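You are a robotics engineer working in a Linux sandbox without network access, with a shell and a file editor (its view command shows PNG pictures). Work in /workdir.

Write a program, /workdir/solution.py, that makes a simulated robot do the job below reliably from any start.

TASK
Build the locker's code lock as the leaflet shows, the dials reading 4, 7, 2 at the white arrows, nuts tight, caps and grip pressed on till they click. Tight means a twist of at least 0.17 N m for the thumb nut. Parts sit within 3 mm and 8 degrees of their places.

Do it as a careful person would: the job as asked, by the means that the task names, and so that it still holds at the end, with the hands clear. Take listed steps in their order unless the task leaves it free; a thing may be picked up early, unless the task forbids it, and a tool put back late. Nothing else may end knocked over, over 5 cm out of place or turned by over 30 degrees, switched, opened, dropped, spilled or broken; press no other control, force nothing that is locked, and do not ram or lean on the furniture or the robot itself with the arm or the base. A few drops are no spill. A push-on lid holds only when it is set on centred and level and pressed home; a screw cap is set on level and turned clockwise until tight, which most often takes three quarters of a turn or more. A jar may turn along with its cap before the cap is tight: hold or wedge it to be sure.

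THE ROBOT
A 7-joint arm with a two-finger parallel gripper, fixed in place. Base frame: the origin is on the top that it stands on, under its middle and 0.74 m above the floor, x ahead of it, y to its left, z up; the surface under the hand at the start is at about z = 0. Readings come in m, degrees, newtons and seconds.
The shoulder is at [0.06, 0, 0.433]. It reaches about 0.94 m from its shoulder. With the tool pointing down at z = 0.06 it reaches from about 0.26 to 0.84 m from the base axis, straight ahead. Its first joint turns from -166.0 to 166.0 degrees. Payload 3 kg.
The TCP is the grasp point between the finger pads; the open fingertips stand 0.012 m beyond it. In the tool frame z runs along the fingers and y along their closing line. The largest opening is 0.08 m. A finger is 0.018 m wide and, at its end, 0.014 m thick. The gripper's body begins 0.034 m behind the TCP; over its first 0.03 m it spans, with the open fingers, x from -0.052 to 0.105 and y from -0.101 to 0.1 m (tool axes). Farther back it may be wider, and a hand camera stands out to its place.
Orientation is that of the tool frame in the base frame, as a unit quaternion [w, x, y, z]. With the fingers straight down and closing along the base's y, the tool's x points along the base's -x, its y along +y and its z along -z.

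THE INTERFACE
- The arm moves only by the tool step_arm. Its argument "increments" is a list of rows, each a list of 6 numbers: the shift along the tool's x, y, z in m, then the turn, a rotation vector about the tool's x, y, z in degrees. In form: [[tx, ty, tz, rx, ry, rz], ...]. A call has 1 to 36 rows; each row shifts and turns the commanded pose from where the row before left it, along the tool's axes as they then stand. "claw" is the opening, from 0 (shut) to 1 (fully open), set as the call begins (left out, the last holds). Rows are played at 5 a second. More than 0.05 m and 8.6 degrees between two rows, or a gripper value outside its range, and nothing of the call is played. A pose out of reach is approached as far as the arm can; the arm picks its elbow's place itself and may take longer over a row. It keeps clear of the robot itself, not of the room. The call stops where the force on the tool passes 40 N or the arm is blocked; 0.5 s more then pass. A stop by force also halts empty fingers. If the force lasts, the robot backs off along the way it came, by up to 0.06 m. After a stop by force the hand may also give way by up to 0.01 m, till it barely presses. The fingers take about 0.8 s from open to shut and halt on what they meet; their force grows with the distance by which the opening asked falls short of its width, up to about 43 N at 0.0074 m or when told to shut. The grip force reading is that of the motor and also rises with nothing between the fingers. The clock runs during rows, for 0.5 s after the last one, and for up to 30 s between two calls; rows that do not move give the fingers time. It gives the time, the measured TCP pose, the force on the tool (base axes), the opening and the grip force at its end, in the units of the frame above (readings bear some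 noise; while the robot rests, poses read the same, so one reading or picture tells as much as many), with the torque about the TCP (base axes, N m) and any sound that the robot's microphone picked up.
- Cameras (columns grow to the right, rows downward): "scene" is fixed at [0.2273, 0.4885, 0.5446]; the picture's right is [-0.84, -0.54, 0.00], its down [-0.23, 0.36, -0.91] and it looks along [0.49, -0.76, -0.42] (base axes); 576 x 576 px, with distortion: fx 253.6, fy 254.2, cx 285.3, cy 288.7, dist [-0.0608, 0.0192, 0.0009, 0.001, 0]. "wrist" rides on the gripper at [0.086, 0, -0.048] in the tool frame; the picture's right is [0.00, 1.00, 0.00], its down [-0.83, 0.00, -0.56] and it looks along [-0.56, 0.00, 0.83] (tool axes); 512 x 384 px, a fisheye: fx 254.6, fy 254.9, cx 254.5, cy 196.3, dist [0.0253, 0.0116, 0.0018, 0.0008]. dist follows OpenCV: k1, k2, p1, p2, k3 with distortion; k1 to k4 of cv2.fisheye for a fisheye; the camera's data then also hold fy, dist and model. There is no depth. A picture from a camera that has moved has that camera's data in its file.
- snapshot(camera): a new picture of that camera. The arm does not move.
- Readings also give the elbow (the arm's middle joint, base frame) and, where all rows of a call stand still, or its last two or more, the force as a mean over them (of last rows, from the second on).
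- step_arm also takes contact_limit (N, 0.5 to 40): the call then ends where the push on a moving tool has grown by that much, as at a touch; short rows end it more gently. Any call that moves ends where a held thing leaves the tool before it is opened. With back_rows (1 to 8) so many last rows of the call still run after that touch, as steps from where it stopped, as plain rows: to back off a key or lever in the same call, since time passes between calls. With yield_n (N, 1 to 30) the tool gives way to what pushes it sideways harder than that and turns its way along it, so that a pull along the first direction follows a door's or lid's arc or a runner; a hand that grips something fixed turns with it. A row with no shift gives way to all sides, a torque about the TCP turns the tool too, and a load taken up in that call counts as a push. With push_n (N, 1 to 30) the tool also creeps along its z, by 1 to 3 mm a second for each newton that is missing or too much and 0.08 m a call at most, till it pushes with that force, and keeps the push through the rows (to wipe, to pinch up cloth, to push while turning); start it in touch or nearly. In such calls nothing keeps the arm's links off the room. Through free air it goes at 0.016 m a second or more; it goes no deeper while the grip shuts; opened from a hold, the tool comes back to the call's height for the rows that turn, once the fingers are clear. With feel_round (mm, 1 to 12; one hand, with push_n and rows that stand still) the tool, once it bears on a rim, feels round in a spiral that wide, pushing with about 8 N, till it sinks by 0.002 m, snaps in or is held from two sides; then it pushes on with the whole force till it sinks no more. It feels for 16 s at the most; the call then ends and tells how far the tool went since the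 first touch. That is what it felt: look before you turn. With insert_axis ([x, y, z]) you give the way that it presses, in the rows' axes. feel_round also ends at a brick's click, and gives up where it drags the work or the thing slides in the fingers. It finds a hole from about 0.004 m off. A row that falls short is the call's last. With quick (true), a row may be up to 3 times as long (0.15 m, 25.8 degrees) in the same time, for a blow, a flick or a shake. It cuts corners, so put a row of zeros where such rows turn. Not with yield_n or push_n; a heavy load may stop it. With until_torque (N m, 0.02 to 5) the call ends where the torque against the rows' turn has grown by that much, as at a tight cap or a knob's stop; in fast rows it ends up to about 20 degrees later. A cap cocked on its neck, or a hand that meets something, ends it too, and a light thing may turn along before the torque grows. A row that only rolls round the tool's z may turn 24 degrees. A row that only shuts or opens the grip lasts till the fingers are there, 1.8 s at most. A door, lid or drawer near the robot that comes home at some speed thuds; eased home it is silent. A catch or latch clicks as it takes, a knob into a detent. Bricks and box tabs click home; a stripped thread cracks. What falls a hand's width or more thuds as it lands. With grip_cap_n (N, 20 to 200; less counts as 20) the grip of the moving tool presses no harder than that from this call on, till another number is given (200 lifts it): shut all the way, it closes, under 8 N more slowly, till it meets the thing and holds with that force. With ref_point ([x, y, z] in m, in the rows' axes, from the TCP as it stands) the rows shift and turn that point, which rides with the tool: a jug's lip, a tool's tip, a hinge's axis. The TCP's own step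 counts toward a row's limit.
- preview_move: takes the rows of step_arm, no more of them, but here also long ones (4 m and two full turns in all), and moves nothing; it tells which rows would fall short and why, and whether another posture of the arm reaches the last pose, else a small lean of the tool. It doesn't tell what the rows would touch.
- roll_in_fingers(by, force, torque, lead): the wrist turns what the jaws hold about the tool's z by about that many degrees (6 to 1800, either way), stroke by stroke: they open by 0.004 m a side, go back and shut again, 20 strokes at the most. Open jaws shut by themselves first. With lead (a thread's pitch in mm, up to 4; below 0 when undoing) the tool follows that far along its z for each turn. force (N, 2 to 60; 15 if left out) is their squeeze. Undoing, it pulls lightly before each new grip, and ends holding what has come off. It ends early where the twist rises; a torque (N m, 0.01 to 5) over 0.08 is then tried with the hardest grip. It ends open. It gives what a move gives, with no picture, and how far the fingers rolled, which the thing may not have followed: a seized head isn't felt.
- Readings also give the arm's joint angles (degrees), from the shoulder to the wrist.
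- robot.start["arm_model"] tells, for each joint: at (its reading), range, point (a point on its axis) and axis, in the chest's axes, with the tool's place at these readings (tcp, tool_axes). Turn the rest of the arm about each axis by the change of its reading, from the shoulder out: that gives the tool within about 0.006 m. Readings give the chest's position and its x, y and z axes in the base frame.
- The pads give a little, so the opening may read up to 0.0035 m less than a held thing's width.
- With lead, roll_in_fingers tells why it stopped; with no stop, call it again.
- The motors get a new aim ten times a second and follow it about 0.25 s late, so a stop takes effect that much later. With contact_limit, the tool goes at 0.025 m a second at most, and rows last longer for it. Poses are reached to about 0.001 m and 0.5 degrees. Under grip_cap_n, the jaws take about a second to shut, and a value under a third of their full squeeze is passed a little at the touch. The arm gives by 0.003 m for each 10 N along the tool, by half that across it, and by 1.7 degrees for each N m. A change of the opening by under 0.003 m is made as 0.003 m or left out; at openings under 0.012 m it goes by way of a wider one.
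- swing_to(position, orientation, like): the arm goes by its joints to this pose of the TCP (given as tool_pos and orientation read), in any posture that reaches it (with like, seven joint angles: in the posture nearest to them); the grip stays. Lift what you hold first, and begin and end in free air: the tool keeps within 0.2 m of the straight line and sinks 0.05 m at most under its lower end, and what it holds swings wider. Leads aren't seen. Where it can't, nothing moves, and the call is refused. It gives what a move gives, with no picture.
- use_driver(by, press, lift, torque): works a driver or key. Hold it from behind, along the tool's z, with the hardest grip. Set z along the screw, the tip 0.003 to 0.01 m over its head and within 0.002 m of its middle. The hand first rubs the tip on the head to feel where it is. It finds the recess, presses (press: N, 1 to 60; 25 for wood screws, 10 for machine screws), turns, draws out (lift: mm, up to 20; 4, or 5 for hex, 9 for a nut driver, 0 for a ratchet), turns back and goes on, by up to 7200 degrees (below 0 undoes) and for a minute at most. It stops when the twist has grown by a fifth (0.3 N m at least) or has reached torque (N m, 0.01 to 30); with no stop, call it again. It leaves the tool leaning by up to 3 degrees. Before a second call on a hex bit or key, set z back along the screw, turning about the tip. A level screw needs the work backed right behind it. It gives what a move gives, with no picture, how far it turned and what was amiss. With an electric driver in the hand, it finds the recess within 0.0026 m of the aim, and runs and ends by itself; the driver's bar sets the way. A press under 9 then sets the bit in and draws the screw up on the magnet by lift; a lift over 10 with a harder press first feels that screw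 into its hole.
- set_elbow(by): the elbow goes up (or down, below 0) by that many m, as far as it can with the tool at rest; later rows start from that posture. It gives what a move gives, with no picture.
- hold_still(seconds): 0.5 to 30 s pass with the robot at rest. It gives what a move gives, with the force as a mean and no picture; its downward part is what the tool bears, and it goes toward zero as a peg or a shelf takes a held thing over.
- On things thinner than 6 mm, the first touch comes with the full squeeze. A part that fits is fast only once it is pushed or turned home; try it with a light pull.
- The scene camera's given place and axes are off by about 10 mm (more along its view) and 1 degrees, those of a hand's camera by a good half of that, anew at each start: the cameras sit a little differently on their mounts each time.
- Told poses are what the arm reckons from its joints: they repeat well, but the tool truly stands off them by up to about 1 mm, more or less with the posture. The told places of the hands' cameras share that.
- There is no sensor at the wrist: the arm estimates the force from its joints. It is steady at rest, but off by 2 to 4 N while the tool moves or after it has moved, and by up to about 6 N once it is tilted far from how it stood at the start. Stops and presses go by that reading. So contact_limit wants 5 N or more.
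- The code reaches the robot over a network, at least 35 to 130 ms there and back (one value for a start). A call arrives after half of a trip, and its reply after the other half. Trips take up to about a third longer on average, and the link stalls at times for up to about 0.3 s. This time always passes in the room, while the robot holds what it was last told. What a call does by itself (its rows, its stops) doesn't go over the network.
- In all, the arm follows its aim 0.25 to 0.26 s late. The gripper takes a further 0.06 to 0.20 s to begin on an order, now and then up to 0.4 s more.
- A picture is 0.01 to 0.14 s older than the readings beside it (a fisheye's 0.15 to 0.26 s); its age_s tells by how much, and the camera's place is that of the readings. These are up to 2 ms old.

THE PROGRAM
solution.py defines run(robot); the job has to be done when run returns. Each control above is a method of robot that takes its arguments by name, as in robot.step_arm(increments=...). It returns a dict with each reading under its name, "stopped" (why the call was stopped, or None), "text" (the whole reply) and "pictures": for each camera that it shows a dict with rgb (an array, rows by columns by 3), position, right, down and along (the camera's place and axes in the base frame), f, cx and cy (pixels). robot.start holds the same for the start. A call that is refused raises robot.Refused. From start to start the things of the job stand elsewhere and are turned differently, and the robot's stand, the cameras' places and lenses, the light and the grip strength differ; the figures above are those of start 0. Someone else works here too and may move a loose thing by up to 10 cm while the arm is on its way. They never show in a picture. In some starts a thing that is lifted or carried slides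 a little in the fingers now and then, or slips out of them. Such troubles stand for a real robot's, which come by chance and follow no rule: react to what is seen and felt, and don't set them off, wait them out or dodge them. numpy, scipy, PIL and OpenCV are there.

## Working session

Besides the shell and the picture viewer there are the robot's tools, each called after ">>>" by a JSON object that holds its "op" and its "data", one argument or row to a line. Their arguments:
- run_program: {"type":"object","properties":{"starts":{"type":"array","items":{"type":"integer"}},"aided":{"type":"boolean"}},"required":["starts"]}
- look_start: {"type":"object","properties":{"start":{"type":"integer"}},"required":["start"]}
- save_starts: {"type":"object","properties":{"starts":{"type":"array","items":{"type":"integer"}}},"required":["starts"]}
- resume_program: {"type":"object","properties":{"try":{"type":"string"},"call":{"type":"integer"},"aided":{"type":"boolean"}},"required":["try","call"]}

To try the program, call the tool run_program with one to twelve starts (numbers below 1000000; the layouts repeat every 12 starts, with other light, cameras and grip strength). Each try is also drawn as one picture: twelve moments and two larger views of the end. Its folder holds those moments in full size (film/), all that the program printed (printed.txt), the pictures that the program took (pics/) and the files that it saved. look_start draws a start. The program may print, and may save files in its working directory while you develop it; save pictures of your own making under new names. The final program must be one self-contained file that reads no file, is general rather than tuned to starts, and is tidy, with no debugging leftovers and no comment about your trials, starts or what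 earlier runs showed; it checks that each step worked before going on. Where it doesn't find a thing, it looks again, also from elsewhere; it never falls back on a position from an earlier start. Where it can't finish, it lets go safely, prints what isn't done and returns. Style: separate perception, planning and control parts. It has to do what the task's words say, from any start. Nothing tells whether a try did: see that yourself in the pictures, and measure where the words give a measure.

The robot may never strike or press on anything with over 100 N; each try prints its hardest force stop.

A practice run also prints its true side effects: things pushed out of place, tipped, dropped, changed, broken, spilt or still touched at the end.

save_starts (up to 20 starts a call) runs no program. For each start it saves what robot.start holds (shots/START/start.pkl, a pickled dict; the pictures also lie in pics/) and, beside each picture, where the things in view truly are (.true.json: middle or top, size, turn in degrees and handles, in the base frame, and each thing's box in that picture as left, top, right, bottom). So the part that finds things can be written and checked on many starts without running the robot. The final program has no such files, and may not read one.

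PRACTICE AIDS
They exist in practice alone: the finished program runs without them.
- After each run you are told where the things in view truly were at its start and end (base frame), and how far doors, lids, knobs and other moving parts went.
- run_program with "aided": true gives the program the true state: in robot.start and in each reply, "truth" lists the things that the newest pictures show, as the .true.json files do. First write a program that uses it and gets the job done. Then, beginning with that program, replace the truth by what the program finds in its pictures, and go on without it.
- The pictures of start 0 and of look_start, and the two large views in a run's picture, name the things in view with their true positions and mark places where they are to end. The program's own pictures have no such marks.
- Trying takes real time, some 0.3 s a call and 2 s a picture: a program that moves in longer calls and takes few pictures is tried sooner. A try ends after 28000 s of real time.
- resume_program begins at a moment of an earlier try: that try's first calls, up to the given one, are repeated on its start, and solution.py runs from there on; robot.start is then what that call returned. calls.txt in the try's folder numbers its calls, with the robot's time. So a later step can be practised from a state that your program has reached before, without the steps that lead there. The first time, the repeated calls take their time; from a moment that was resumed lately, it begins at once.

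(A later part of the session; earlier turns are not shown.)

```bash
cd /workdir && cat src/d_planning.py
```

```text
# ============================================================================ planning

SHOULDER = np.array([60.0, 0.0, 433.0])
UPPER_ARM, FOREARM, ELBOW_ASIDE, WRIST_BEHIND, WRIST_ASIDE = 316.0, 384.0, 82.5, 207.0, 88.0
LEAST_BEND = -31.0
STRETCH_RANGE = (218.0, 716.0)
HEADING_RANGE = (-108.0, 198.0)
TURNING_RANGE = (350.0, 620.0)
SWING_HEIGHT = 150.0
CAMERA_AT = (86.0, 0.0, -48.0)
PLINTH = Shape().block(-250, 145, -145, 228, 0, 105).barrel(100, 0, 500, at=SHOULDER[:2])
LEAFLET_SIDE = Shape().block(-900, 900, 0, 300, -500, 0)
LEAFLET_SIDE_AT = shift(y=BOARD[3] + 36) @ turn(x=65)
JAW_GAP, SAFE_GAP = 5.0, 2.5
RUN_UP, DRAG = 25.0, 25.0
HAND_CLEARANCE, LOAD_CLEARANCE = 9.0, 18.0
STEEP_LEANS = (-14, -8, 0, 8, 16, 24, 32, 40)


def tool_pose(place, heading, lean=0.0):
    """The tool with its camera looking along the heading, leaning so that the camera rises."""
    return shift(*place) @ turn(z=heading) @ turn(y=lean) @ np.diag([-1.0, 1.0, -1.0, 1.0])


def lean_of(tool):
    return 180 - tilt_of(tool)


def viewpoint(target, heading, lean, height, slant):
    """The tool's pose from which the camera sees the target from a height, slant off the vertical."""
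    eye = carry(shift(*target) @ turn(z=heading), (-height * np.tan(np.radians(slant)), 0, height))
    return tool_pose(eye - carry(tool_pose((0, 0, 0), heading, lean), CAMERA_AT), heading, lean)


def bearing_of(place):
    return np.degrees(np.arctan2(place[1] - SHOULDER[1], place[0] - SHOULDER[0]))


def distance_out(place):
    return length(place[:2] - SHOULDER[:2])


def place_at(bearing, distance, height):
    return carry(shift(*SHOULDER[:2]) @ turn(z=bearing), (distance, 0, height))


def heading_of(tool):
    """The tool's heading, counted in the turn that the last joint allows there."""
    middle = bearing_of(tool[:3, 3]) + np.mean(HEADING_RANGE)
    return middle + wrap(np.degrees(np.arctan2(-tool[0, 1], tool[1, 1])) - middle)


def twirl_of(tool):
    """The tool's heading, counted from the arm's bearing."""
    return heading_of(tool) - bearing_of(tool[:3, 3])


def turns_far(start, goal):
    return abs(twirl_of(goal) - twirl_of(start)) > 45


def moved_to(tool, place):
    """The tool at another place, turned as the arm's first joint turns it."""
    return shift(*place) @ turn(z=bearing_of(place) - bearing_of(tool[:3, 3])) @ shift(*-tool[:3, 3]) @ tool


def tool_for(joints):
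    """The tool's pose at the given joint angles."""
    return (shift(*SHOULDER) @ turn(z=joints[0]) @ turn(y=joints[1]) @ turn(z=joints[2]) @ shift(ELBOW_ASIDE, 0, UPPER_ARM)
            @ turn(y=joints[3]) @ shift(-ELBOW_ASIDE, 0, FOREARM) @ turn(z=joints[4]) @ turn(y=joints[5])
            @ shift(-WRIST_ASIDE, 0, WRIST_BEHIND) @ turn(z=joints[6]))


def posture_for(tool):
    """The joint angles, elbow up, for a tool that is about upright, and the wrist's distance from the shoulder."""
    flange = carry(tool, (0, 0, -WRIST_BEHIND)) - SHOULDER
    along = flange @ tool[:3, 2]
    across = np.sqrt(flange @ flange - along ** 2) - WRIST_ASIDE
    stretch, slope = np.hypot(along, across), np.degrees(np.arctan2(across, along))
    upper, fore = np.hypot(UPPER_ARM, ELBOW_ASIDE), np.hypot(FOREARM, ELBOW_ASIDE)

    def corner(near, far):
        """The angle between a link and the line from shoulder to wrist, its crank included."""
        cosine = (near ** 2 + stretch ** 2 - far ** 2) / (2 * near * stretch)
        return np.degrees(np.arccos(np.clip(cosine, -1, 1)) + np.arcsin(ELBOW_ASIDE / near))

    pitch, bend = 180 - slope - corner(upper, fore), slope - corner(fore, upper)
    return np.array([bearing_of(tool[:3, 3]), pitch, 0, 180 - pitch - bend, 0, bend, -twirl_of(tool)]), stretch


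def ease_of(tool):
    """One well within the arm's reach and its wrist's range, below zero outside them."""
    (*_, bend, roll), stretch = posture_for(tool)
    return min(1.0, (STRETCH_RANGE[1] - stretch) / 25, (stretch - STRETCH_RANGE[0]) / 40, (bend - LEAST_BEND) / 10,
               (-roll - HEADING_RANGE[0]) / 25, (HEADING_RANGE[1] + roll) / 15)


def leans_of(tool):
    """How far the fingers lean towards the robot, and to either side."""
    inward, sideways, _ = carry(turn(z=twirl_of(tool)), (np.degrees(np.arcsin(tool[2, 0])), 0, 0))
    return inward, abs(sideways)


def steady(tool):
    """Whether the wrist is bent enough to lean the tool that far without flipping over."""
    place, (inward, sideways) = tool[:3, 3], leans_of(tool)
    return lean_of(tool) < 18 or posture_for(tool_pose(place, bearing_of(place), inward))[0][5] > 5 + 0.7 * sideways


def path(corners, stride, swing=8.0):
    """Tool poses through the corners, without the first, on ways that curve round the robot's base."""
    poses = []
    for ends in zip(corners[:-1], corners[1:]):
        places = np.array([(bearing_of(tool[:3, 3]), distance_out(tool[:3, 3]), tool[2, 3]) for tool in ends])
        headings = np.array([heading_of(tool) for tool in ends])
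        leans = np.array([untwist(inverse(tool_pose(tool[:3, 3], heading)) @ tool)[3:]
                          for tool, heading in zip(ends, headings)])
        span = length((places[1] - places[0]) * (np.radians(places[:, 1].max()), 1, 1))
        angle = np.hypot(headings[1] - headings[0], length(leans[1] - leans[0]))
        count = max(1, int(np.ceil(max(span / stride, angle / swing))))
        for share in np.arange(1, count + 1) / count:
            mix = np.array([1 - share, share])
            poses.append(tool_pose(place_at(*(mix @ places)), mix @ headings) @ turn(*(mix @ leans)))
    return poses


def holds_of(kind, leans, tips):
    """The tool's poses, in a part's frame, in which it can hold the part."""
    holds = []
    for lean, place, heading in itertools.product(leans, kind.grasp_at, kind.headings or (0,)):
        sine, cosine = np.sin(np.radians(lean)), np.cos(np.radians(lean))
        height = tips + FINGER_TIP * cosine + FINGER_HALF_WIDTH * abs(sine)
        holds.append(shift(*place) @ turn(z=heading) @ tool_pose((7 * sine, 0, height), 0, lean))
    return holds


def pinches_of(part):
    """Where the jaws can close on a fallen part: the width, the place, the closing line, and what speaks against it.

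    Only a pinch across the part's axis can stand it up; the others serve to fetch it out of a corner.
    """
    kind, axis = part.kind, part.pose[:3, 2]
    for (width, place, line), side in itertools.product(kind.pinches, (1, -1)):
        if abs(part.pose[2, line]) < 0.5:
            yield width, carry(part.pose, place), side * part.pose[:3, line], abs(place[0]) / 40
    for heading in () if kind.long else np.degrees(np.arctan2(axis[1], axis[0])) + np.arange(0, 360, 15):
        closing = turn(z=heading)[:3, 1]
        if abs(closing @ axis) > 0.2:
            spans = (carry(part.pose, kind.hull) - part.middle) @ closing
            yield np.ptp(spans) + 1, part.middle + closing * (spans.min() + spans.max()) / 2, closing, 6.0
        else:
            yield kind.width, carry(part.pose, (0, 0, kind.waist)), closing, 0.0


def fallen_holds(part):
    """Ways to hold a fallen part: the width, and pairs of fault and tool pose, from the pads' middle to their rim."""
    spots = sorted((abs(x) / 4 + (z / 8) ** 2, x, z) for x in range(-6, 7, 3) for z in range(0, 13, 2))
    for width, place, (x, y, z), doubt in pinches_of(part):
        square = shift(*place) @ turn(z=np.degrees(np.arctan2(-x, y))) @ turn(x=np.degrees(np.arcsin(z)))
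        for lean in range(-24, 57, 8) if doubt < 2 else (0, 16, -12):
            tool = square @ tool_pose((0, 0, 0), 0, lean)
            yield width, [(doubt + fault, tool @ shift(-across, 0, -deep)) for fault, across, deep in spots]


def releases(kind, held):
    """The ways to let a held part go over a level, the best first: fault, rank, pose and the pose it rocks into.

    With rank 0 it ends upright, with rank 1 on its side, with rank 2 on its head.
    """
    corners, ways = hand_shape(kind.width + 2 * JAW_GAP).corners(), []
    for lean in range(-28, 61, 4):
        pose = tool_pose((0, 0, 0), 0, lean) @ held
        pose = grounded(kind, turn(z=-yaw_of(pose)) @ shift(*-pose[:3, 3]) @ pose, 0)
        drop = max(0.0, -carry(pose @ inverse(held), corners)[:, 2].min())
        for rank, (rest, play) in enumerate(((0, kind.poise), (kind.lying, 70 - kind.poise), (180, kind.poise))):
            if abs(tilt_of(pose) - rest) <= play and drop < 8 and not (kind.long and rank):
                landing = grounded(kind, turn(z=np.degrees(np.arctan2(pose[1, 2], pose[0, 2]))) @ turn(y=rest), 0)
                fault = 10 * rank + 4 * abs(tilt_of(pose) - rest) / play + drop / 3 + abs(lean) / 40
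                ways.append((fault, rank, shift(z=drop) @ pose, landing))
    return sorted(ways, key=lambda way: way[0])


def gap_on_way_down(tool, hand, tops):
    """How near the hand comes to the things' tops while it sinks straight down to a pose."""
    near = carry(inverse(tool), tops[length(tops[:, :2] - tool[:2, 3], axis=1) < 80])
    return hand.distance(np.vstack([near - lift * tool[2, :3] for lift in range(0, 45, 3)])).min(initial=SAFE_GAP + 1)


def gap_on_way_in(tool, hand, tops, hull):
    """How near the hand comes to the things' tops or a fallen part's hull, sinking and then sliding in along the fingers."""
    return min(gap_on_way_down(tool, hand, tops), hand.distance(carry(inverse(tool), hull)).min(),
               gap_on_way_down(tool @ shift(z=-RUN_UP), hand, np.vstack([tops, hull])))


def centred(kind, held):
    """A part's pose in the tool's frame once the jaws have drawn it to their middle."""
    places = [carry(held, (*place, kind.tips)) for place in kind.grasp_at]
    return shift(y=-min(places, key=length)[1]) @ held


def wiggles(kind, tool, held, entered):
    """Tool poses to try where a part catches: shifts, mostly along the camera's view, and turns about the part."""
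    ahead = turn(z=heading_of(tool))
    shifts = [shift(*carry(ahead, (x, y, 0))) @ tool for x, y in ((1.3, 0), (-1.3, 0), (0, 1.2), (0, -1.2), (2.5, 0), (-2.5, 0))]
    middle = levelled(tool @ held)
    turns = [middle @ turn(z=yaw) @ inverse(middle) @ tool
             for yaw in (() if kind.round else (0.7, -0.7) if kind.long else (3, -3, 6, -6))]
    return turns + shifts[:4] if entered else shifts + turns


def facing(wheel, bolt):
    """A wheel's pose, turned a little so that its notch faces the nearest finger of the bolt."""
    x, y, _ = min(carry(inverse(wheel) @ bolt, [(x, 22, 0) for x, _ in PINS]), key=length)
    return wheel @ turn(z=np.clip(np.degrees(np.arctan2(x, -y)), -6, 6))


def alike(kind, pose):
    """The poses in which a part lies just as it does in this one."""
    return [pose @ turn(z=yaw) for yaw in (range(0, 360, 15) if kind.round else (0,))]


def around(place, reach):
    return place[0] - reach, place[0] + reach, place[1] - reach, place[1] + reach


class Bench:
    """What is known of the work place: the door, the parts built onto it, the loose ones and their battens."""

    def __init__(self, door):
        self.board = door
        self.door = Part(DOOR, door)
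        self.built = []
        self.loose = []
        self.battens = {}
        self.failed = []
        self.last_seen = {}

    def things(self, skip=None):
        return [thing for thing in (self.door, *self.built, *self.loose, *self.battens.values()) if thing is not skip]

    def screens(self, skip=None):
        """The shapes that may hide a thing; the loose parts are left out, as they may have been moved."""
        return [(thing.kind.shape, thing.pose) for thing in (self.door, *self.built) if thing is not skip]

    def tops(self, skip=None):
        return np.vstack([thing.tops for thing in self.things(skip)])

    def move_door(self, pose):
        change = levelled(pose) @ inverse(self.door.pose)
        for thing in (self.door, *self.built):
            thing.pose = change @ thing.pose

    def update(self, seen, judged):
        """Takes in the parts seen, in place of those that were judged anew or stood where they stand."""
        self.loose = [part for part in self.loose if part not in judged and not any(map(part.overlaps, seen))] + seen
        for part in seen:
            if part.kind in BATTENS and abs(part.place[2] - self.board[2, 3] - part.kind.rests[0]) < 3:
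                self.battens.setdefault(part.kind, Part(BATTENS[part.kind], at_height(part.pose, self.board[2, 3])))

    def lacks(self, kind):
        """Whether fewer parts of the kind are known than the leaflet takes."""
        return sum(part.kind is kind for part in self.built + self.loose) < sum(step.kind is kind for step in STEPS)

    def merit(self, tool, hand, tops):
        """How good a pose is for the hand among the things' tops; minus infinity if it won't do."""
        ease = ease_of(tool)
        if ease < 0:
            return -np.inf
        corners = carry(tool, hand.corners())
        near = tops[(length(tops[:, :2] - tool[:2, 3], axis=1) < 150) & (tops[:, 2] > corners[:, 2].min() - 12)]
        wrist = carry(tool, [(0, 0, -WRIST_BEHIND)])
        to_leaflet = LEAFLET_SIDE.distance(carry(inverse(self.board @ LEAFLET_SIDE_AT), np.vstack([wrist, corners])))
        gap = min(hand.distance(carry(inverse(tool), near)).min(initial=12), PLINTH.distance(corners).min(),
                  to_leaflet[0] - WRIST_ASIDE, to_leaflet.min())
        failures = sum(length(other[:3, 3] - tool[:3, 3]) < 70 and abs(heading_of(other) - heading_of(tool)) < 25
                       for other in self.failed)
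        return ease + gap / 6 - 1.5 * failures if gap > 0.3 else -np.inf

    def reaches(self, part, pose, holds, lift, heading):
        """For each hold of the part in this pose, the best pose of the tool and its merit, the heading being liked."""
        hand, tops = hand_shape(part.kind.width + 2 * JAW_GAP), self.tops(part)
        for hold in holds:
            tools = [turned @ hold for turned in alike(part.kind, pose)]
            yield max(((self.merit(tool, hand, tops) - abs(heading_of(tool) - heading) / 400, tool)
                       for tool in tools if ease_of(shift(z=lift) @ tool) >= 0),
                      key=lambda pair: pair[0], default=(-np.inf, None))

    def takes(self, part, holds, heading):
        """The ways to take the part up: merit, hold and the tool's pose."""
        return [(merit - lean_of(hold) / 16, hold, tool)
                for hold, (merit, tool) in zip(holds, self.reaches(part, part.pose, holds, 25, heading)) if np.isfinite(merit)]

    def transfer(self, part, takes, goal):
        """The best pair of tool poses that takes the part up in one of these ways and sets it at the goal, or None."""
        ends = self.reaches(part, goal, [hold for _, hold, _ in takes], 35, bearing_of(goal[:3, 3]) + np.mean(HEADING_RANGE))
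        plans = best_first([(start + end, (up, down)) for (start, _, up), (end, down) in zip(takes, ends)])
        return plans[0] if plans else None

    def grasp_for(self, part, step, heading):
        """The best pair of tool poses that takes the part to the step's seat, or None."""
        takes = self.takes(part, holds_of(part.kind, part.kind.leans, part.kind.tips), heading)
        return self.transfer(part, takes, self.door.pose @ step.seat)

    def free_spots(self, part, room=45.0):
        """Poses on the bare board in which the part could stand, best with so much room around, the handiest first."""
        kind, others = part.kind, self.things(part)
        tops = np.vstack([other.tops for other in others if other.kind is not DOOR]
                         + [carry(self.door.pose, grid(-130, 130, -75, 75, 10))])
        rated = []
        for place in carry(self.board, grid(*(np.array(BOARD) + (30, -30, 25, -25)), 20)):
            awkward = max(abs(distance_out(place) - 500) - 130, 0)
            if awkward > 70 or length(tops[:, :2] - place[:2], axis=1).min() < 28:
                continue
            for yaw in (0,) if kind.round else range(0, 360, 30):
                pose = shift(*place) @ turn(z=yaw_of(self.board) + yaw)
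                x, y, _ = carry(inverse(self.board) @ pose, kind.foot).T
                edge = min(x.min() - BOARD[0], BOARD[1] - x.max(), y.min() - BOARD[2], BOARD[3] - y.max())
                gap = kind.shape.distance(carry(inverse(pose), tops) * (1, 1, 0) + (0, 0, 3)).min()
                if edge > 10 and gap > 15:
                    rated.append((min(gap, room) / 15 + min(edge, 30) / 30 - awkward / 30 - length(place - part.place) / 150, pose))
        return best_first(rated)

    def awkward_takes(self, part, heading):
        """The ways to take a part from far off or from a tight corner: with a leaning tool, or by its upper edge."""
        kind = part.kind
        return (self.takes(part, holds_of(kind, STEEP_LEANS, kind.lowest_tips), heading)
                or self.takes(part, holds_of(kind, STEEP_LEANS, max(kind.lowest_tips, kind.face - 5)), heading))

    def way_aside(self, part, step, heading):
        """Tool poses that take the part to a spot on the board from which it can go to its seat; or None."""
        takes, there = self.awkward_takes(part, heading), part.pose
        for spot in self.free_spots(part)[:150] if takes else ():
            plan = self.transfer(part, takes, spot)
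            part.pose = spot
            onward = plan and self.grasp_for(part, step, heading)
            part.pose = there
            if onward:
                return plan
        return None

    def in_the_way(self, part, heading):
        """The loose neighbour that keeps the hand from the part; the part itself if there is none."""
        others = sorted((other for other in self.loose if other is not part), key=lambda other: length(other.place - part.place))
        for other in () if self.awkward_takes(part, heading) else others[:3]:
            self.loose.remove(other)
            freed = self.awkward_takes(part, heading)
            self.loose.append(other)
            if freed:
                return other
        return part

    def ways_down(self, part, start, held, spots):
        """Ways from the tool's start to set a held part on a spot, the best first: rank, tool pose, the part as it will lie."""
        hand, tops = hand_shape(part.kind.width + 2 * JAW_GAP), self.tops(part)
        spots = [turned for spot in spots[:600 if part.kind.headings else 50] for turned in alike(part.kind, spot)]
        for _, rank, pose, landing in releases(part.kind, held)[:5]:
            tools = ((spot, spot @ pose @ inverse(held)) for spot in spots)
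            free = ((spot, tool) for spot, tool in tools if steady(tool) and self.merit(tool, hand, tops) > 1)
            yield from best_first([(-leans_of(tool)[1] / 10 - abs(twirl_of(tool) - twirl_of(start)) / 60,
                                    (rank, tool, Part(part.kind, spot @ landing))) for spot, tool in itertools.islice(free, 36)])

    def fallen_takes(self, part, skip):
        """The ways to take a fallen part, the most promising first: the rank of its best release, tool pose and opening."""
        tops, hull, rated = self.tops(skip), carry(part.pose, part.kind.hull), []
        tops = tops[length(tops[:, :2] - part.middle[:2], axis=1) < 170 + part.kind.radius]
        for (width, tools), slack in itertools.product(fallen_holds(part), (14, 7)):
            hand, middle, ways = hand_shape(width + slack), tools[0][1], []
            corners = hand.corners()
            for fault, tool in tools if steady(middle) and ease_of(shift(z=30) @ middle) >= 0 else ():
                aloft = GROUND.distance(carry(inverse(self.board) @ tool, corners)).min() > 0.5
                merit = self.merit(tool, hand, tops) if aloft else -np.inf
                gap = gap_on_way_in(tool, hand, tops, hull) if np.isfinite(merit) else 0
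                if gap > 0.3:
                    ways.append((merit + 2.5 * min(gap, SAFE_GAP) - fault, tool))
                if gap > SAFE_GAP:
                    break
            for merit, tool in sorted(ways, key=lambda way: -way[0])[:1]:
                merit += slack / 5 - lean_of(tool) / 40 - leans_of(tool)[1] / 25
                rated += [(merit - cost, (rank, tool, width + slack))
                          for cost, rank, _, _ in releases(part.kind, inverse(tool) @ part.pose)[:1]]
        return best_first(rated)

    def way_up(self, part):
        """An opening and tool poses that take a fallen part to the board, upright or easier to stand up; or None."""
        spots = self.free_spots(part, 110)
        for _, up, opening in self.fallen_takes(part, part)[:10]:
            for rank, down, landed in itertools.islice(self.ways_down(part, up, inverse(up) @ part.pose, spots), 0, 36, 2):
                if rank == 0 or any(onward < rank for onward, _, _ in self.fallen_takes(landed, part)):
                    return opening, up, down
        return None

    def way_out(self, part):
        """The tool's pose with the shut fingertips on a cornered part, and a shift that drags it clear; or None."""
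        hull, hand, tops, rated = carry(part.pose, part.kind.hull), hand_shape(0), self.tops(part), []
        top = np.r_[part.middle[:2], hull[:, 2].max() + FINGER_TIP]
        walls = tops[tops[:, 2] > hull[:, 2].min() + 4, :2]
        for way in circle(DRAG, 0, 12):
            now, soon, then = (length(walls - (top + share * way)[:2], axis=1).min(initial=60) for share in (0, 0.4, 1))
            for share, heading in itertools.product((0, 0.2), range(0, 360, 30)) if min(soon, then) > now else ():
                tool = tool_pose(top + share * way, heading)
                merit = min(self.merit(pose, hand, tops) for pose in (tool, shift(*way) @ tool))
                rated.append((merit + then / 5 - 3 * share, (tool, way)))
        return next(iter(best_first(rated)), None)

    def views(self, target, height, slants, heading):
        """Tool poses from which to look at the target; the first slant and the heading are preferred."""
        hand, tops, rated = hand_shape(FULL_OPENING), self.tops(), []
        for slant, lean, swing in itertools.product(slants, (0, 15, 30, 40), range(-180, 180, 20)):
            if 14 <= slant + lean <= 45:
                tool = viewpoint(target, heading + swing, lean, height + 0.9 * lean, slant)
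                rated.append((self.merit(tool, hand, tops) - lean / 30 - abs(slant - slants[0]) / 6 - abs(swing) / 200, tool))
        return best_first(rated)

    def turning_place(self, tool):
        """The nearest place at which the hand has room and reach to turn round."""
        place = tool[:3, 3]
        place = place_at(bearing_of(place), np.clip(distance_out(place), *TURNING_RANGE), place[2])
        x, y, z = carry(inverse(self.board), place)
        return carry(self.board, (x, min(y, BOARD[3] - 105), z))

    def swing_pose(self, tool, height):
        """An upright pose near the tool's, from or to which the arm can swing by its joints."""
        place = self.turning_place(at_height(tool, height))
        return tool_pose(place, bearing_of(place) + twirl_of(tool))

    def clear_heights(self, tools, load=None):
        """The heights at which the tool passes over all things; load holds a carried part's points in its frame."""
        tops, body = self.tops(), hand_shape(FULL_OPENING).corners()
        ground = self.board[2, 3] + (BOLT.height + 8 if load is None else 0)
        reach = FULL_OPENING / 2 + 15 if load is None else min(abs(load[:, 1]).max(), FULL_OPENING / 2) + 15
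        tips = list(itertools.product((-FINGER_HALF_WIDTH, FINGER_HALF_WIDTH), (-reach, reach), [FINGER_TIP]))
        heights = []
        for tool in tools:
            apart, needs = length(tops[:, :2] - tool[:2, 3], axis=1), []
            for points in (body[body[:, 2] <= -34], tips) + (() if load is None else (load,)):
                offsets = carry(tool, points) - tool[:3, 3]
                under = tops[apart < length(offsets[:, :2], axis=1).max() + 12, 2]
                clearance = LOAD_CLEARANCE if points is load else HAND_CLEARANCE
                needs.append(under.max(initial=ground) + clearance - offsets[:, 2].min())
            heights.append(max(needs))
        return np.array(heights)

    def route(self, start, goal, load=None):
        """Tool poses on a way over all things. A part is carried low, and turned where there is room."""
        place = self.turning_place(start)
        turning = [moved_to(start, place), moved_to(goal, place)] if turns_far(start, goal) else []
        line = [start, *path([start, *turning, goal], 30.0 if load is None else 15.0)]
        rows = np.arange(len(line))
        straight = np.array([tool[2, 3] for tool in line])
        if load is not None:
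            straight[1:-1] = 0
        needs = np.maximum(self.clear_heights(line, load), straight)
        heights = (needs - 18 * np.maximum(abs(rows - rows[:, None]) - 1, 0)).max(1)
        return [*map(at_height, line, heights), goal]
```

```bash
cd /workdir && cat src/e_arm.py; sed -n 1,270p src/f_job.py
```

```text
# ============================================================================ control

TOUCH, NUDGE = 6.0, 12.0
ATTEMPTS, PATIENCE = 12, 1200.0
SWINGS = (0, 120, -120)
PRESSES = (18.0, 30.0)
NUT_TWIST, NUT_STROKE, NUT_STROKES = 0.17, 200.0, 22


class Arm:
    """Moves the tool through poses and keeps the latest readings."""

    def __init__(self, robot):
        self.robot = robot
        self.heard = ''
        self.note(robot.start)

    def note(self, reply):
        w, x, y, z = reply['orientation']
        self.pose = shift(*(1000 * np.array(reply['tool_pos'])))
        self.pose[:3, :3] = Rotation.from_quat([x, y, z, w]).as_matrix()
        self.time = reply['time']
        self.joints = np.array(reply['joint angles'], float)
        self.opening = 1000 * reply['opening']
        self.gripping = reply['gripper_force'] > 10
        self.torque = reply['torque'][2]
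        self.stopped = reply['stopped']
        self.heard += ' '.join(line for line in reply['text'].splitlines() if line.startswith('heard'))

    def call(self, control, **arguments):
        try:
            self.note(getattr(self.robot, control)(**arguments))
        except self.robot.Refused as refusal:
            raise Setback(f'the robot refused a move: {refusal}') from refusal

    @property
    def skew(self):
        """How far the upper arm or the forearm has rolled out of the arm's usual posture."""
        return abs(self.joints[[2, 4]]).max()

    def off(self, goal):
        return length(self.pose[:3, 3] - goal[:3, 3])

    def follow(self, poses, **options):
        """Plays the poses, one a row. Tells whether the arm went through without a stop."""
        for first in range(0, max(len(poses) - 1, 1), 35):
            chain = [self.pose, *poses[first:first + 36]]
            steps = [untwist(inverse(before) @ after).round(4) for before, after in zip(chain, chain[1:])]
            self.call('step_arm', increments=[(step / (1000, 1000, 1000, 1, 1, 1)).tolist() for step in steps], **options)
            if self.stopped:
                return False
        return True

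    def move(self, *goals, stride=35.0, rest=1, **options):
        """Goes through the goals, by at most stride a row."""
        return self.follow(path([self.pose, *goals], stride) + [goals[-1]] * rest, **options)

    def travel(self, *goals, **options):
        """Goes through free air and comes to rest at the last goal, the elbow up."""
        self.move(*goals, rest=4, **options)
        if not self.stopped and 20 < abs(self.joints[2]) and self.skew < 80:
            self.call('set_elbow', by=0.2)
        if not self.stopped and 1.5 < self.off(goals[-1]) < 15:
            self.move(goals[-1], rest=4)
        if self.stopped or self.off(goals[-1]) > 3:
            raise Setback(self.stopped or 'the arm fell short')

    def swing(self, goal):
        """Goes by the joints, and so into the arm's usual posture; a skewed arm goes in stages."""
        start, (end, _) = self.joints, posture_for(goal)
        count = 1 + int(self.skew / 50)
        for stage in range(1, count + 1):
            joints = start + (end - start) * stage / count
            tool = goal if stage == count else tool_for(joints)
            x, y, z, w = Rotation.from_matrix(tool[:3, :3]).as_quat()
            self.call('swing_to', position=(tool[:3, 3] / 1000).tolist(), orientation=[w, x, y, z], like=joints.tolist())
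            if self.stopped:
                raise Setback(self.stopped)

    def line_up(self, goal, above):
        """Sinks to a height above the goal, at last slowly."""
        for height, stride in ((above + 4, 10), (above, 2.5)):
            if not self.move(shift(z=height) @ goal, stride=stride):
                raise Setback(self.stopped)

    def lower(self, goal, above):
        """Lines up over the goal and goes down to it till the tool meets something. Returns the height left."""
        self.line_up(goal, above)
        return self.sink(goal, TOUCH)

    def sink(self, goal, limit):
        self.move(goal, stride=3, contact_limit=limit)
        return self.pose[2, 3] - goal[2, 3]

    def rise(self, height):
        self.move(shift(z=height) @ self.pose, stride=8)

    def push(self, force, **options):
        """Presses straight down with a force."""
        down = carry(inverse(self.pose), self.pose[:3, 3] - (0, 0, 1))
        self.follow([self.pose] * 12, push_n=force, insert_axis=down.tolist(), **options)

    def roll(self, angle, pace):
        """Rolls about the tool's axis, clockwise for an angle above zero."""
        angles = np.linspace(0, angle, 1 + int(np.ceil(abs(angle) / pace)))[1:]
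        if not self.follow([self.pose @ turn(z=reached) for reached in (*angles, angle)]):
            raise Setback(self.stopped)

    def jaws(self, opening):
        self.follow([self.pose] * 5, claw=min(opening / FULL_OPENING, 1.0))


class Job:
    """Goes through the leaflet's steps, checking each one and mending what goes wrong."""

    def __init__(self, robot):
        self.arm, self.eyes = Arm(robot), Eyes(robot)
        self.bench = None
        self.part = None
        self.held = None
        self.seated = {}
        self.fast = set()
        self.done = []

    # ------------------------------------------------------------------ moving and looking

    def load(self):
        return None if self.held is None else carry(self.held, self.part.kind.hull)

    def withdraw(self):
        """Rises straight up till the hand and what it holds are clear of all things."""
        arm = self.arm
        height = self.bench.clear_heights([arm.pose], self.load())[0]
        arm.move(at_height(arm.pose, max(height, arm.pose[2, 3])), stride=12)

    def swing_round(self, goal):
        """Takes the empty hand up and swings it to a pose near the goal."""
        arm, bench = self.arm, self.bench
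        height = SWING_HEIGHT + 1.5 * max(arm.skew - 60, 0)
        arm.move(*bench.route(arm.pose, bench.swing_pose(arm.pose, max(height, arm.pose[2, 3]))))
        for _ in range(4):
            if arm.pose[2, 3] < height - 10:
                arm.move(at_height(arm.pose, height))
        if arm.pose[2, 3] < (SWING_HEIGHT + height) / 2 - 10:
            raise Setback('the hand does not get high enough to swing')
        arm.swing(bench.swing_pose(goal, max(height, goal[2, 3])))

    def go(self, goal, **options):
        """Travels to the goal over all things, with whatever is in the hand."""
        arm = self.arm
        try:
            if self.held is None and (arm.skew > 40 or turns_far(arm.pose, goal)):
                self.swing_round(goal)
            arm.travel(*self.bench.route(arm.pose, goal, self.load()), **options)
        except Setback:
            if self.held is None:
                self.bench.failed.append(goal)
            raise

    def look(self):
        return self.eyes.look(self.arm.pose, self.arm.opening)

    def look_at(self, target, height, slants, swing=0.0):
        """A picture of the target, taken with the empty hand wide open."""
        for rise in (0, 40, -25):
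            views = self.bench.views(target, height + rise, slants, heading_of(self.arm.pose) + swing)
            if views:
                self.go(views[0], claw=1.0)
                return self.look()
        raise Setback('there is no place to look from')

    def find_door(self):
        """Finds the door from afar, then calibrates the hand's camera on it."""
        arm = self.arm
        rough, _ = spot_door(self.eyes.overview(), (100, 900, -700, 700))
        places = [rough[:3, 3], *(place_at(bearing, 480, 0) for bearing in (0, 50, -50))]
        for place, swing in itertools.product(places, (0, 60)):
            arm.travel(at_height(arm.pose, 340), claw=1.0)
            arm.swing(at_height(viewpoint(place, bearing_of(place) + swing, 15, 300, 5), 340))
            door = locate_door(self.look(), around(place, 300))
            if door is None:
                continue
            self.bench = Bench(door)
            arm.swing(self.bench.swing_pose(tool_pose(door[:3, 3], heading_of(arm.pose)), 2 * SWING_HEIGHT))
            views = [view for x, heading in ((-100, 90), (100, 90), (0, 180), (100, 270), (-100, 270), (0, 0))
                     for view in self.bench.views(carry(door, (x, 0, 20)), 170, (22, 14, 35), yaw_of(door) + heading)[:1]]
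            pictures = []
            for view in sorted(views, key=heading_of):
                self.go(view)
                pictures.append(self.look())
            door = self.eyes.calibrate(pictures, door)
            if door is not None:
                self.bench = Bench(door)
                return
        raise Setback('the door was not found')

    def find_door_again(self):
        """Finds the door, with all that is built onto it, after it has been shifted."""
        bench = self.bench
        built = [(part.kind.shape, inverse(bench.door.pose) @ part.pose) for part in bench.built]
        for swing in SWINGS:
            picture = self.look_at(bench.door.place, 250, (14, 24, 0), swing)
            door = locate_door(picture, around(bench.door.place, 300), built)
            if door is not None:
                bench.move_door(at_height(door, bench.door.place[2]))
                return

    def review(self, picture, box):
        """Brings the list of loose parts up to date with what a picture shows in a box of the board's frame."""
        bench = self.bench
        screens = bench.screens()
        judged = [part for part in bench.loose if in_view(picture, part, screens)]
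        box = np.clip(box, WHOLE_BOARD[[0, 0, 2, 2]], WHOLE_BOARD[[1, 1, 3, 3]])
        bench.update(spot_parts(picture, bench.board, box, screens, judged), judged)

    def survey(self, kinds):
        """Looks over the board, and again from elsewhere, till all parts of the kinds are known."""
        bench = self.bench
        rounds = ((250, 0, grid(-280, 280, 30, 30, 280)), (190, 180, grid(-340, 340, -55, 115, 170)))
        for height, swing, spots in rounds:
            targets = list(carry(bench.board, spots))
            while targets and any(map(bench.lacks, kinds)):
                targets.sort(key=lambda target: length(target - self.arm.pose[:3, 3]))
                with contextlib.suppress(Setback):
                    self.review(self.look_at(targets.pop(0), height, (24, 14, 35), swing), WHOLE_BOARD)

    def see_fallen(self, kind, pictures, place, reach, hints=()):
        bench = self.bench
        box = around(carry(inverse(bench.board), place), reach)
        return spot_fallen(pictures, kind, bench.board, box, bench.screens(), bench.things(), hints)

    def examine(self, part):
        """Looks from all sides at a part that seems to have fallen; returns it as it is found there, or None."""
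        kind = part.kind
        pictures = [self.look_at(part.middle, 170 if kind.long else 125, (32, 24, 40, 14), swing) for swing in (0, 120, 120)]
        part = self.see_fallen(kind, pictures, part.middle, 20, [part])
        return Part(kind, flipped(kind, part.pose)) if part is not None and upside_down(pictures, part) else part

    def search(self, kind, places):
        """Looks at the places in turn for missing parts of a kind, and stands those that have fallen on the board."""
        for place in places:
            part = None
            with contextlib.suppress(Setback):
                if self.bench.lacks(kind):
                    pictures = [self.look_at(place, 210, (14, 24, 0, 35))]
                    self.review(pictures[0], WHOLE_BOARD)
                if self.bench.lacks(kind):
                    pictures.append(self.look_at(place, 170, (30, 22, 38), 120))
                    part = self.see_fallen(kind, pictures, place, 100)
                    part = part and self.examine(part)
            if part is not None:
                self.retrieve(part)

    def gather(self, kind):
        """Makes sure that all parts of a kind are known, looking first where one was last seen."""
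        bench = self.bench
        last = bench.last_seen.pop(kind, None)
        if last is not None:
            self.search(kind, [np.r_[last[:2], bench.board[2, 3]]])
        self.survey([kind])
        start = self.arm.pose[:3, 3] if last is None else last
        self.search(kind, sorted(carry(bench.board, grid(-375, 375, -160, 140, 150)), key=lambda place: length(place - start)))

    def inspect(self, part):
        """Looks at a part from straight above; returns it as it is found there."""
        bench, kind = self.bench, part.kind
        bench.last_seen[kind] = part.place
        for swing in (0, 120):
            picture = self.look_at(part.place, 170 if kind.long else 125, (0, 8, -8, 16, -16, 25), swing)
            self.review(picture, around(carry(inverse(bench.board), part.place), 60 + kind.radius))
            found = next((other for other in bench.loose if other.kind is kind and length(other.place - part.place) < 15), None)
            if found is not None and not stands_upright(picture, found, bench.screens()):
                bench.loose.remove(found)
            if found not in bench.loose:
                fallen = bench.lacks(kind) and self.examine(found or part)
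                if fallen:
                    self.retrieve(fallen)
                raise Setback(f'the {kind.name} does not stand where it was seen')
            part = found
            pose = orient(picture, part, bench.screens()) if kind in (WHEEL, DIAL) else part.pose
            if pose is not None:
                part.pose = pose
                return part
        raise Setback(f'the turn of the {kind.name} could not be read')

    def see_door(self, picture, seat, screens=()):
        """Brings the door's pose up to date, most exactly at a seat; the screens may hide some of it."""
        bench = self.bench
        pose, quality = refine([picture], DOOR.shape, bench.door.pose, (0.4, 0.4, 0.15, 0.05, 0.05, 0.2), (7, 5, 4, 3, 2, 1.5, 1.5),
                               bench.screens(bench.door) + list(screens), bench.door.pose @ seat)
        if quality < 0.55:
            raise DoorMoved('the door is not where it was')
        bench.move_door(levelled(pose @ seat) @ inverse(seat))

    # ------------------------------------------------------------------ handling

    def feel_to(self, tool, kind):
        """Moves the open jaws gently to a pose by a part of a kind."""
        arm = self.arm
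        if arm.sink(tool, TOUCH) > 2.5 and arm.sink(tool, TOUCH) > 2.5 or arm.off(tool) > 4:
            self.bench.failed.append(tool)
            raise Setback(f'the fingers met something beside the {kind.name}')
        if arm.stopped:
            arm.rise(1)

    def reach_round(self, part, tool, proud=0.0):
        """Lowers the open jaws over a part, which may stand proud of its place."""
        self.arm.line_up(tool, part.kind.height + proud - part.kind.lowest_tips + 2)
        self.feel_to(tool, part.kind)

    def hover(self, part, tool):
        """Takes the open jaws to just over a grasp of a part. Returns a picture from there."""
        kind = part.kind
        self.go(shift(z=kind.height - kind.lowest_tips + 10) @ tool, claw=(kind.width + 2 * JAW_GAP) / FULL_OPENING)
        return self.look()

    def grasp(self, part, tool):
        """Takes a loose part with the tool at this pose, after a last look at it."""
        kind, picture = part.kind, self.hover(part, tool)
        pose, quality = fit_standing(picture, part, self.bench.screens(), self.bench.board)
        if quality < kind.least - 0.1 or length(pose[:2, 3] - part.place[:2]) > 5:
            raise Setback(f'the {kind.name} has been moved')
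        tool, part.pose = pose @ inverse(part.pose) @ tool, pose
        self.reach_round(part, tool)
        self.arm.jaws(0)
        self.bench.loose.remove(part)
        self.part, self.held = part, centred(kind, inverse(self.arm.pose) @ pose)
        self.check_grip(kind)

    def check_grip(self, kind):
        if not -4 < self.arm.opening - kind.width < 2:
            raise Setback(f'the {kind.name} is not in the fingers as it should be')

    def see_held(self, picture):
        """Measures how the part sits in the fingers."""
        kind = self.part.kind
        self.check_grip(kind)
        held, quality = fit_held(picture, kind, self.held)
        if quality < kind.least - 0.15 or tilt_of(held @ inverse(self.held)) > 5:
            raise Setback(f'the {kind.name} has shifted in the fingers')
        self.held = held

    def let_go(self):
        """Opens the jaws a little and lifts them clear."""
        self.arm.jaws(self.arm.opening + 9)
        self.held = None
        self.withdraw()

    def set_down(self, tool):
        """Puts the part in the hand on the board, with the tool at this pose."""
        part = self.part
        self.go(shift(z=LOAD_CLEARANCE) @ tool)
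        if self.arm.sink(shift(z=-3) @ tool, TOUCH) > 6:
            self.arm.sink(shift(z=-3) @ tool, NUDGE)
        part.pose = at_height(levelled(self.arm.pose @ self.held), self.bench.board[2, 3])
        self.bench.loose.append(part)
        self.let_go()

    def set_aside(self, part):
        """Shifts a part to a spot from which it can go to its seat."""
        step = next(step for step in STEPS if step.kind is part.kind and step not in self.seated)
        way = self.bench.way_aside(part, step, heading_of(self.arm.pose))
        if way is None:
            raise Setback(f'the {part.kind.name} lies where it cannot be taken')
        self.grasp(part, way[0])
        self.set_down(way[1])

    def drag_out(self, part):
        """Presses the shut fingertips on a part that the jaws can't get round, and drags it clear."""
        arm, way = self.arm, self.bench.way_out(part)
        if way is None:
            raise Setback(f'the {part.kind.name} lies where it cannot be taken')
        (tool, pull), depth = way, np.ptp(carry(part.pose, part.kind.hull)[:, 2])
        self.go(shift(z=20) @ tool, claw=0.0)
        arm.lower(shift(z=-depth) @ tool, depth + 4)
        arm.push(TOUCH)
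        arm.move(shift(*pull) @ arm.pose, stride=2.5, push_n=TOUCH, yield_n=NUDGE)
        self.withdraw()

    def retrieve(self, part):
        """Takes a fallen part and sets it on the board, upright if that can be done in one go."""
        arm, bench, kind = self.arm, self.bench, part.kind
```

```bash
cd /workdir && sed -n 271,600p src/f_job.py
```

```text
        print(f'a {kind.name} has fallen and is taken up again')
        bench.last_seen[kind] = part.place
        way = bench.way_up(part)
        if way is None:
            self.drag_out(part)
            raise Setback(f'the {kind.name} had to be dragged out of a corner')
        opening, up, down = way
        ready = up @ shift(z=-RUN_UP)
        bench.loose.append(part)
        try:
            self.go(shift(z=RUN_UP) @ ready, claw=opening / FULL_OPENING)
        finally:
            bench.loose.remove(part)
        for tool in (ready, up):
            self.feel_to(tool, kind)
        arm.jaws(0)
        if arm.opening < 6:
            raise Setback(f'the fingers missed the {kind.name}')
        self.part, self.held = part, inverse(up) @ part.pose
        self.set_down(down)

    def pick_up(self, step):
        """Takes a part for the step, first shifting it or a neighbour if need be. Returns the tool's pose at the seat."""
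        bench, kind = self.bench, step.kind
        self.gather(kind)
        parts = [part for part in bench.loose if part.kind is kind]
        if not parts:
            raise Setback(f'no {kind.name} was found')
        part = min(parts, key=lambda part: length(part.place - bench.door.place))
        for _ in range(3):
            part = self.inspect(part)
            plan = bench.grasp_for(part, step, heading_of(self.arm.pose))
            if plan is not None:
                self.grasp(part, plan[0])
                return plan[1]
            other = bench.in_the_way(part, heading_of(self.arm.pose))
            self.set_aside(part if other is part else self.inspect(other))
        raise Setback(f'there is no way to take the {kind.name} to its seat')

    # ------------------------------------------------------------------ placing

    def seat_of(self, step):
        """Where the step's part belongs; the grip goes with the bolt, which has some play."""
        if step.kind is GRIP:
            return self.seated[STEPS[0]].pose @ inverse(BOLT_SEAT) @ step.seat
        return self.bench.door.pose @ step.seat

    def aim(self, step, tool):
        """Holds the part over its seat and looks. Returns the tool's pose with the part seated."""
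        self.go(shift(z=step.rise + LOAD_CLEARANCE) @ tool)
        picture = self.look()
        self.see_held(picture)
        in_hand = [(step.kind.shape, picture.tool @ self.held)]
        self.see_door(picture, step.seat, in_hand)
        bolt = self.seated.get(STEPS[0])
        if step.kind is GRIP:
            bolt.pose = fit_post(picture, self.bench.door.pose @ BOLT_SEAT, self.bench.screens(bolt) + in_hand)
        goal = self.seat_of(step)
        if step.kind is WHEEL:
            bolt.pose = fit_bolt(picture, bolt.pose, self.bench.screens(bolt) + in_hand)
            goal = facing(goal, bolt.pose)
        if not step.kind.round:
            tool = turn(z=yaw_of(goal) - yaw_of(tool @ self.held)) @ tool
        return shift(*(goal[:3, 3] - (tool @ self.held)[:3, 3])) @ tool

    def insert(self, step, tool):
        """Lowers the part into its place, feeling about where it catches. Tells whether it went in."""
        arm, kind = self.arm, step.kind
        deep = shift(z=-2) @ tool
        left = arm.lower(deep, step.rise + 4) - 2
        for _ in range(3):
            self.check_grip(kind)
            if left > kind.proud + 1.5:
                left = arm.sink(deep, NUDGE) - 2
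            if left <= kind.proud + 1.5:
                return True
            for trial in wiggles(kind, deep, self.held, left < step.rise - 1.4):
                arm.move(at_height(trial, arm.pose[2, 3] + 2), stride=3)
                now = arm.sink(trial, TOUCH) - 2
                self.check_grip(kind)
                if now < left - 1.2:
                    deep, left = trial, now
                    break
            else:
                break
        if left > kind.proud + 1.5:
            arm.move(at_height(deep, arm.pose[2, 3] + 1), stride=3)
            arm.push(NUDGE, feel_round=4)
        return arm.pose[2, 3] - tool[2, 3] <= kind.proud + 1.5

    def straighten(self, step, pose):
        """Turns the part in the jaws from its pose to that of its seat; the bolt is shifted too."""
        seat, start = self.seat_of(step), shift(*pose[:3, 3])
        end = shift(*seat[:2, 3], pose[2, 3]) if step.kind is BOLT else start
        self.arm.move(end @ turn(z=yaw_of(seat) - yaw_of(pose)) @ inverse(start) @ self.arm.pose, rest=3)

    def turn_over(self):
        """Sets the part in the hand down, and begins to turn it the other way up."""
        part = self.part
        self.free_hand()
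        self.bench.loose.remove(part)
        self.retrieve(Part(part.kind, flipped(part.kind, part.pose)))

    def place(self, step):
        """Takes a part and sets it on its seat."""
        kind, tool = step.kind, self.pick_up(step)
        for _ in range(2):
            tool = self.aim(step, tool)
            if self.insert(step, tool):
                break
        else:
            raise Setback(f'{step.name} would not go in')
        self.check_grip(kind)
        if kind is NUT and self.arm.pose[2, 3] - tool[2, 3] < NUT.proud / 2:
            self.turn_over()
            raise Setback('it slid over the thread, so it was upside down')
        if kind in (WHEEL, DIAL):
            self.straighten(step, self.arm.pose @ self.held)
        self.part.pose = self.seat_of(step)
        self.seated[step] = self.part
        self.bench.built.append(self.part)
        self.let_go()

    # ------------------------------------------------------------------ fastening

    def try_twist(self, angle):
        """Turns on in small steps. Returns the torque read where the nut's corners press the jaws apart."""
        arm, readings = self.arm, []
        for _ in range(10):
            arm.roll(angle / 10, 8)
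            readings.append((arm.opening, arm.torque))
        openings, torques = np.transpose(readings)
        start = np.argmax(openings[2:] - openings[:-2])
        return torques[start:start + 3].mean()

    def stroke(self):
        """Grips the nut and turns. Returns the angle turned and, if the nut stood fast, the torque read."""
        arm = self.arm
        arm.jaws(0)
        self.check_grip(NUT)
        narrowest = arm.opening
        for turned in np.linspace(0, NUT_STROKE, 5)[1:]:
            arm.roll(NUT_STROKE / 4, 13)
            narrowest = min(narrowest, arm.opening)
            if arm.opening > narrowest + 0.3:
                return turned + 40, self.try_twist(40)
        return NUT_STROKE, None

    def screw_on(self, step):
        """Runs the nut down its stud, stroke by stroke, and tightens it. Tells whether the twist was enough."""
        arm, nut, idle = self.arm, self.seated[step], []

        def grasp_pose():
            place = carry(self.seat_of(step), (0, 0, NUT.tips + FINGER_TIP + 1.5))
            return tool_pose(place, bearing_of(place) + np.mean(HEADING_RANGE))

        self.see_door(self.hover(nut, shift(z=NUT.proud) @ grasp_pose()), step.seat)
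        self.reach_round(nut, grasp_pose(), NUT.proud)
        arm.roll(-NUT_STROKE / 2, 20)
        for _ in range(NUT_STROKES):
            turned, torque = self.stroke()
            arm.jaws(NUT.width + 2 * JAW_GAP)
            idle.append(arm.torque)
            arm.roll(-turned, 20)
            if torque is not None and torque - np.mean(idle) > NUT_TWIST + 0.02:
                print(f'{step.name} stands a twist of {torque - np.mean(idle):.2f} N m')
                return True
        return False

    def press_on(self, step):
        """Presses a cap or the grip home with the shut fingertips. Tells whether it clicked."""
        arm, kind = self.arm, step.kind
        over = tool_pose(carry(self.seat_of(step), (0, 0, kind.face + FINGER_TIP)), heading_of(arm.pose))
        self.go(shift(z=12) @ over, claw=0.0)
        arm.lower(shift(z=-2) @ over, kind.proud + 5)
        for force in PRESSES:
            arm.push(force)
            if 'snap' in arm.heard:
                break
        else:
            arm.move(shift(z=-8) @ arm.pose, stride=0.7)
        arm.push(TOUCH)
        arm.rise(6)
        return 'snap' in arm.heard

    # ------------------------------------------------------------------ checking

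    def see_seated(self, step, swing):
        """The pose in which the step's part is seen to sit, or None."""
        bench, kind, part = self.bench, step.kind, self.seated[step]
        picture = self.look_at(part.place, 170 if kind.long else 125, (30, 22, 38) if kind.round else (0, 8, 16), swing)
        self.see_door(picture, step.seat)
        spreads = (1 if kind is GRIP else 0.3,) * 2 + (3, 0.01, 0.01) if kind.round else (2, 2, 0.3, 0.01, 0.01)
        pose, quality = max((fit_part(picture, Part(kind, shift(z=lift) @ self.seat_of(step)), bench.screens(part), spreads)
                             for lift in {0, kind.proud / 2, kind.proud}), key=lambda fit: fit[1])
        if quality < kind.least - 0.1:
            return None
        return orient(picture, Part(kind, pose), bench.screens(part)) if kind in (WHEEL, DIAL) else pose

    def trim(self, step):
        """Takes hold of a seated part and sets it straight."""
        bench, part = self.bench, self.seated[step]
        plan = bench.grasp_for(part, step, heading_of(self.arm.pose))
        if plan is not None:
            tool = inverse(bench.door.pose) @ plan[0]
            self.see_door(self.hover(part, shift(z=10) @ plan[0]), step.seat)
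            self.reach_round(part, bench.door.pose @ tool)
            self.arm.jaws(0)
            self.straighten(step, part.pose)
            self.let_go()

    def confirm(self, step):
        """Checks by eye, from other sides too, that the part sits in its place, and mends it if not."""
        part, kind, seen = self.seated[step], step.kind, []
        for swing in SWINGS:
            pose = self.see_seated(step, swing)
            if pose is None:
                continue
            error = untwist(inverse(self.seat_of(step)) @ pose)
            if (step.askew(error) or step in self.done and not step.fulfilled(error)) and not seen:
                part.pose = pose if kind is BOLT else self.seat_of(step) @ turn(z=error[5])
                self.trim(step)
            elif step.fulfilled(error):
                part.pose = pose
                return
            seen.append(pose)
        if step in self.fast and not seen:
            return
        if kind.round:
            self.fast.discard(step)
        elif len(seen) != 1 and step not in self.done:
            self.unseat(step, seen)
        raise Setback(f'{step.name} is not seen in its place')

    def unseat(self, step, poses=()):
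        """Counts a part as loose again, at the last of the poses in which it was seen, or else as missing."""
        self.bench.built.remove(self.seated.pop(step))
        self.bench.loose += [Part(step.kind, pose) for pose in poses[-1:]]
        self.bench.last_seen[step.kind] = self.seat_of(step)[:3, 3]

    # ------------------------------------------------------------------ the whole job

    def fit(self, step):
        """Carries a step through from wherever it stands."""
        loosely_set = step.kind.round and step in self.seated and step not in self.fast
        if loosely_set and all(self.see_seated(step, swing) is None for swing in SWINGS):
            self.unseat(step)
        if step not in self.seated:
            self.arm.heard = ''
            self.place(step)
        if step.kind.round and step not in self.fast:
            fast = self.screw_on(step) if step.kind is NUT else self.press_on(step)
            self.withdraw()
            if not fast:
                raise Setback(f'{step.name} is not fast yet')
            self.fast.add(step)
        self.confirm(step)

    def free_hand(self):
        """Sets down what the hand holds and lifts it clear."""
        arm, bench = self.arm, self.bench
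        if self.held is None and arm.opening > 1.5 and arm.gripping:
            self.let_go()
        self.withdraw()
        if self.held is not None and arm.opening > 5:
            _, tool, _ = next(bench.ways_down(self.part, arm.pose, self.held, bench.free_spots(self.part)), (None,) * 3)
            if tool is None:
                raise Setback(f'there is no room to set the {self.part.kind.name} down')
            self.set_down(tool)
        elif self.held is not None:
            bench.last_seen[self.part.kind] = arm.pose[:3, 3]
            self.held = None

    def persist(self, step):
        """Tries a step several times over. Tells whether it is done."""
        setback, deadline = None, self.arm.time + PATIENCE
        for _ in range(ATTEMPTS):
            if self.arm.time > deadline:
                break
            try:
                if setback is not None:
                    self.free_hand()
                if isinstance(setback, DoorMoved):
                    self.find_door_again()
                self.fit(step)
                return True
            except Setback as trouble:
                setback = trouble
                print(f'{step.name}: {trouble}')
        return False

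    def build(self):
        self.find_door()
        self.survey(KINDS)
        for step in STEPS[len(self.done):]:
            if not self.persist(step):
                return
            self.done.append(step)
        for step in STEPS:
            if step.kind is DIAL and not self.persist(step):
                self.done.remove(step)

    def finish(self):
        """Lets go safely, takes the hand clear and tells how the job stands."""
        if self.bench is not None:
            for _ in range(3):
                with contextlib.suppress(Setback):
                    self.free_hand()
                    self.go(self.bench.swing_pose(self.arm.pose, SWING_HEIGHT + 50))
                    break
        missing = [step.name for step in STEPS if step not in self.done]
        print('Not done: ' + ', '.join(missing) if missing else 'The lock is built.')


def run(robot):
    job = Job(robot)
    try:
        job.build()
    except Setback as setback:
        print(setback)
    job.finish()
```

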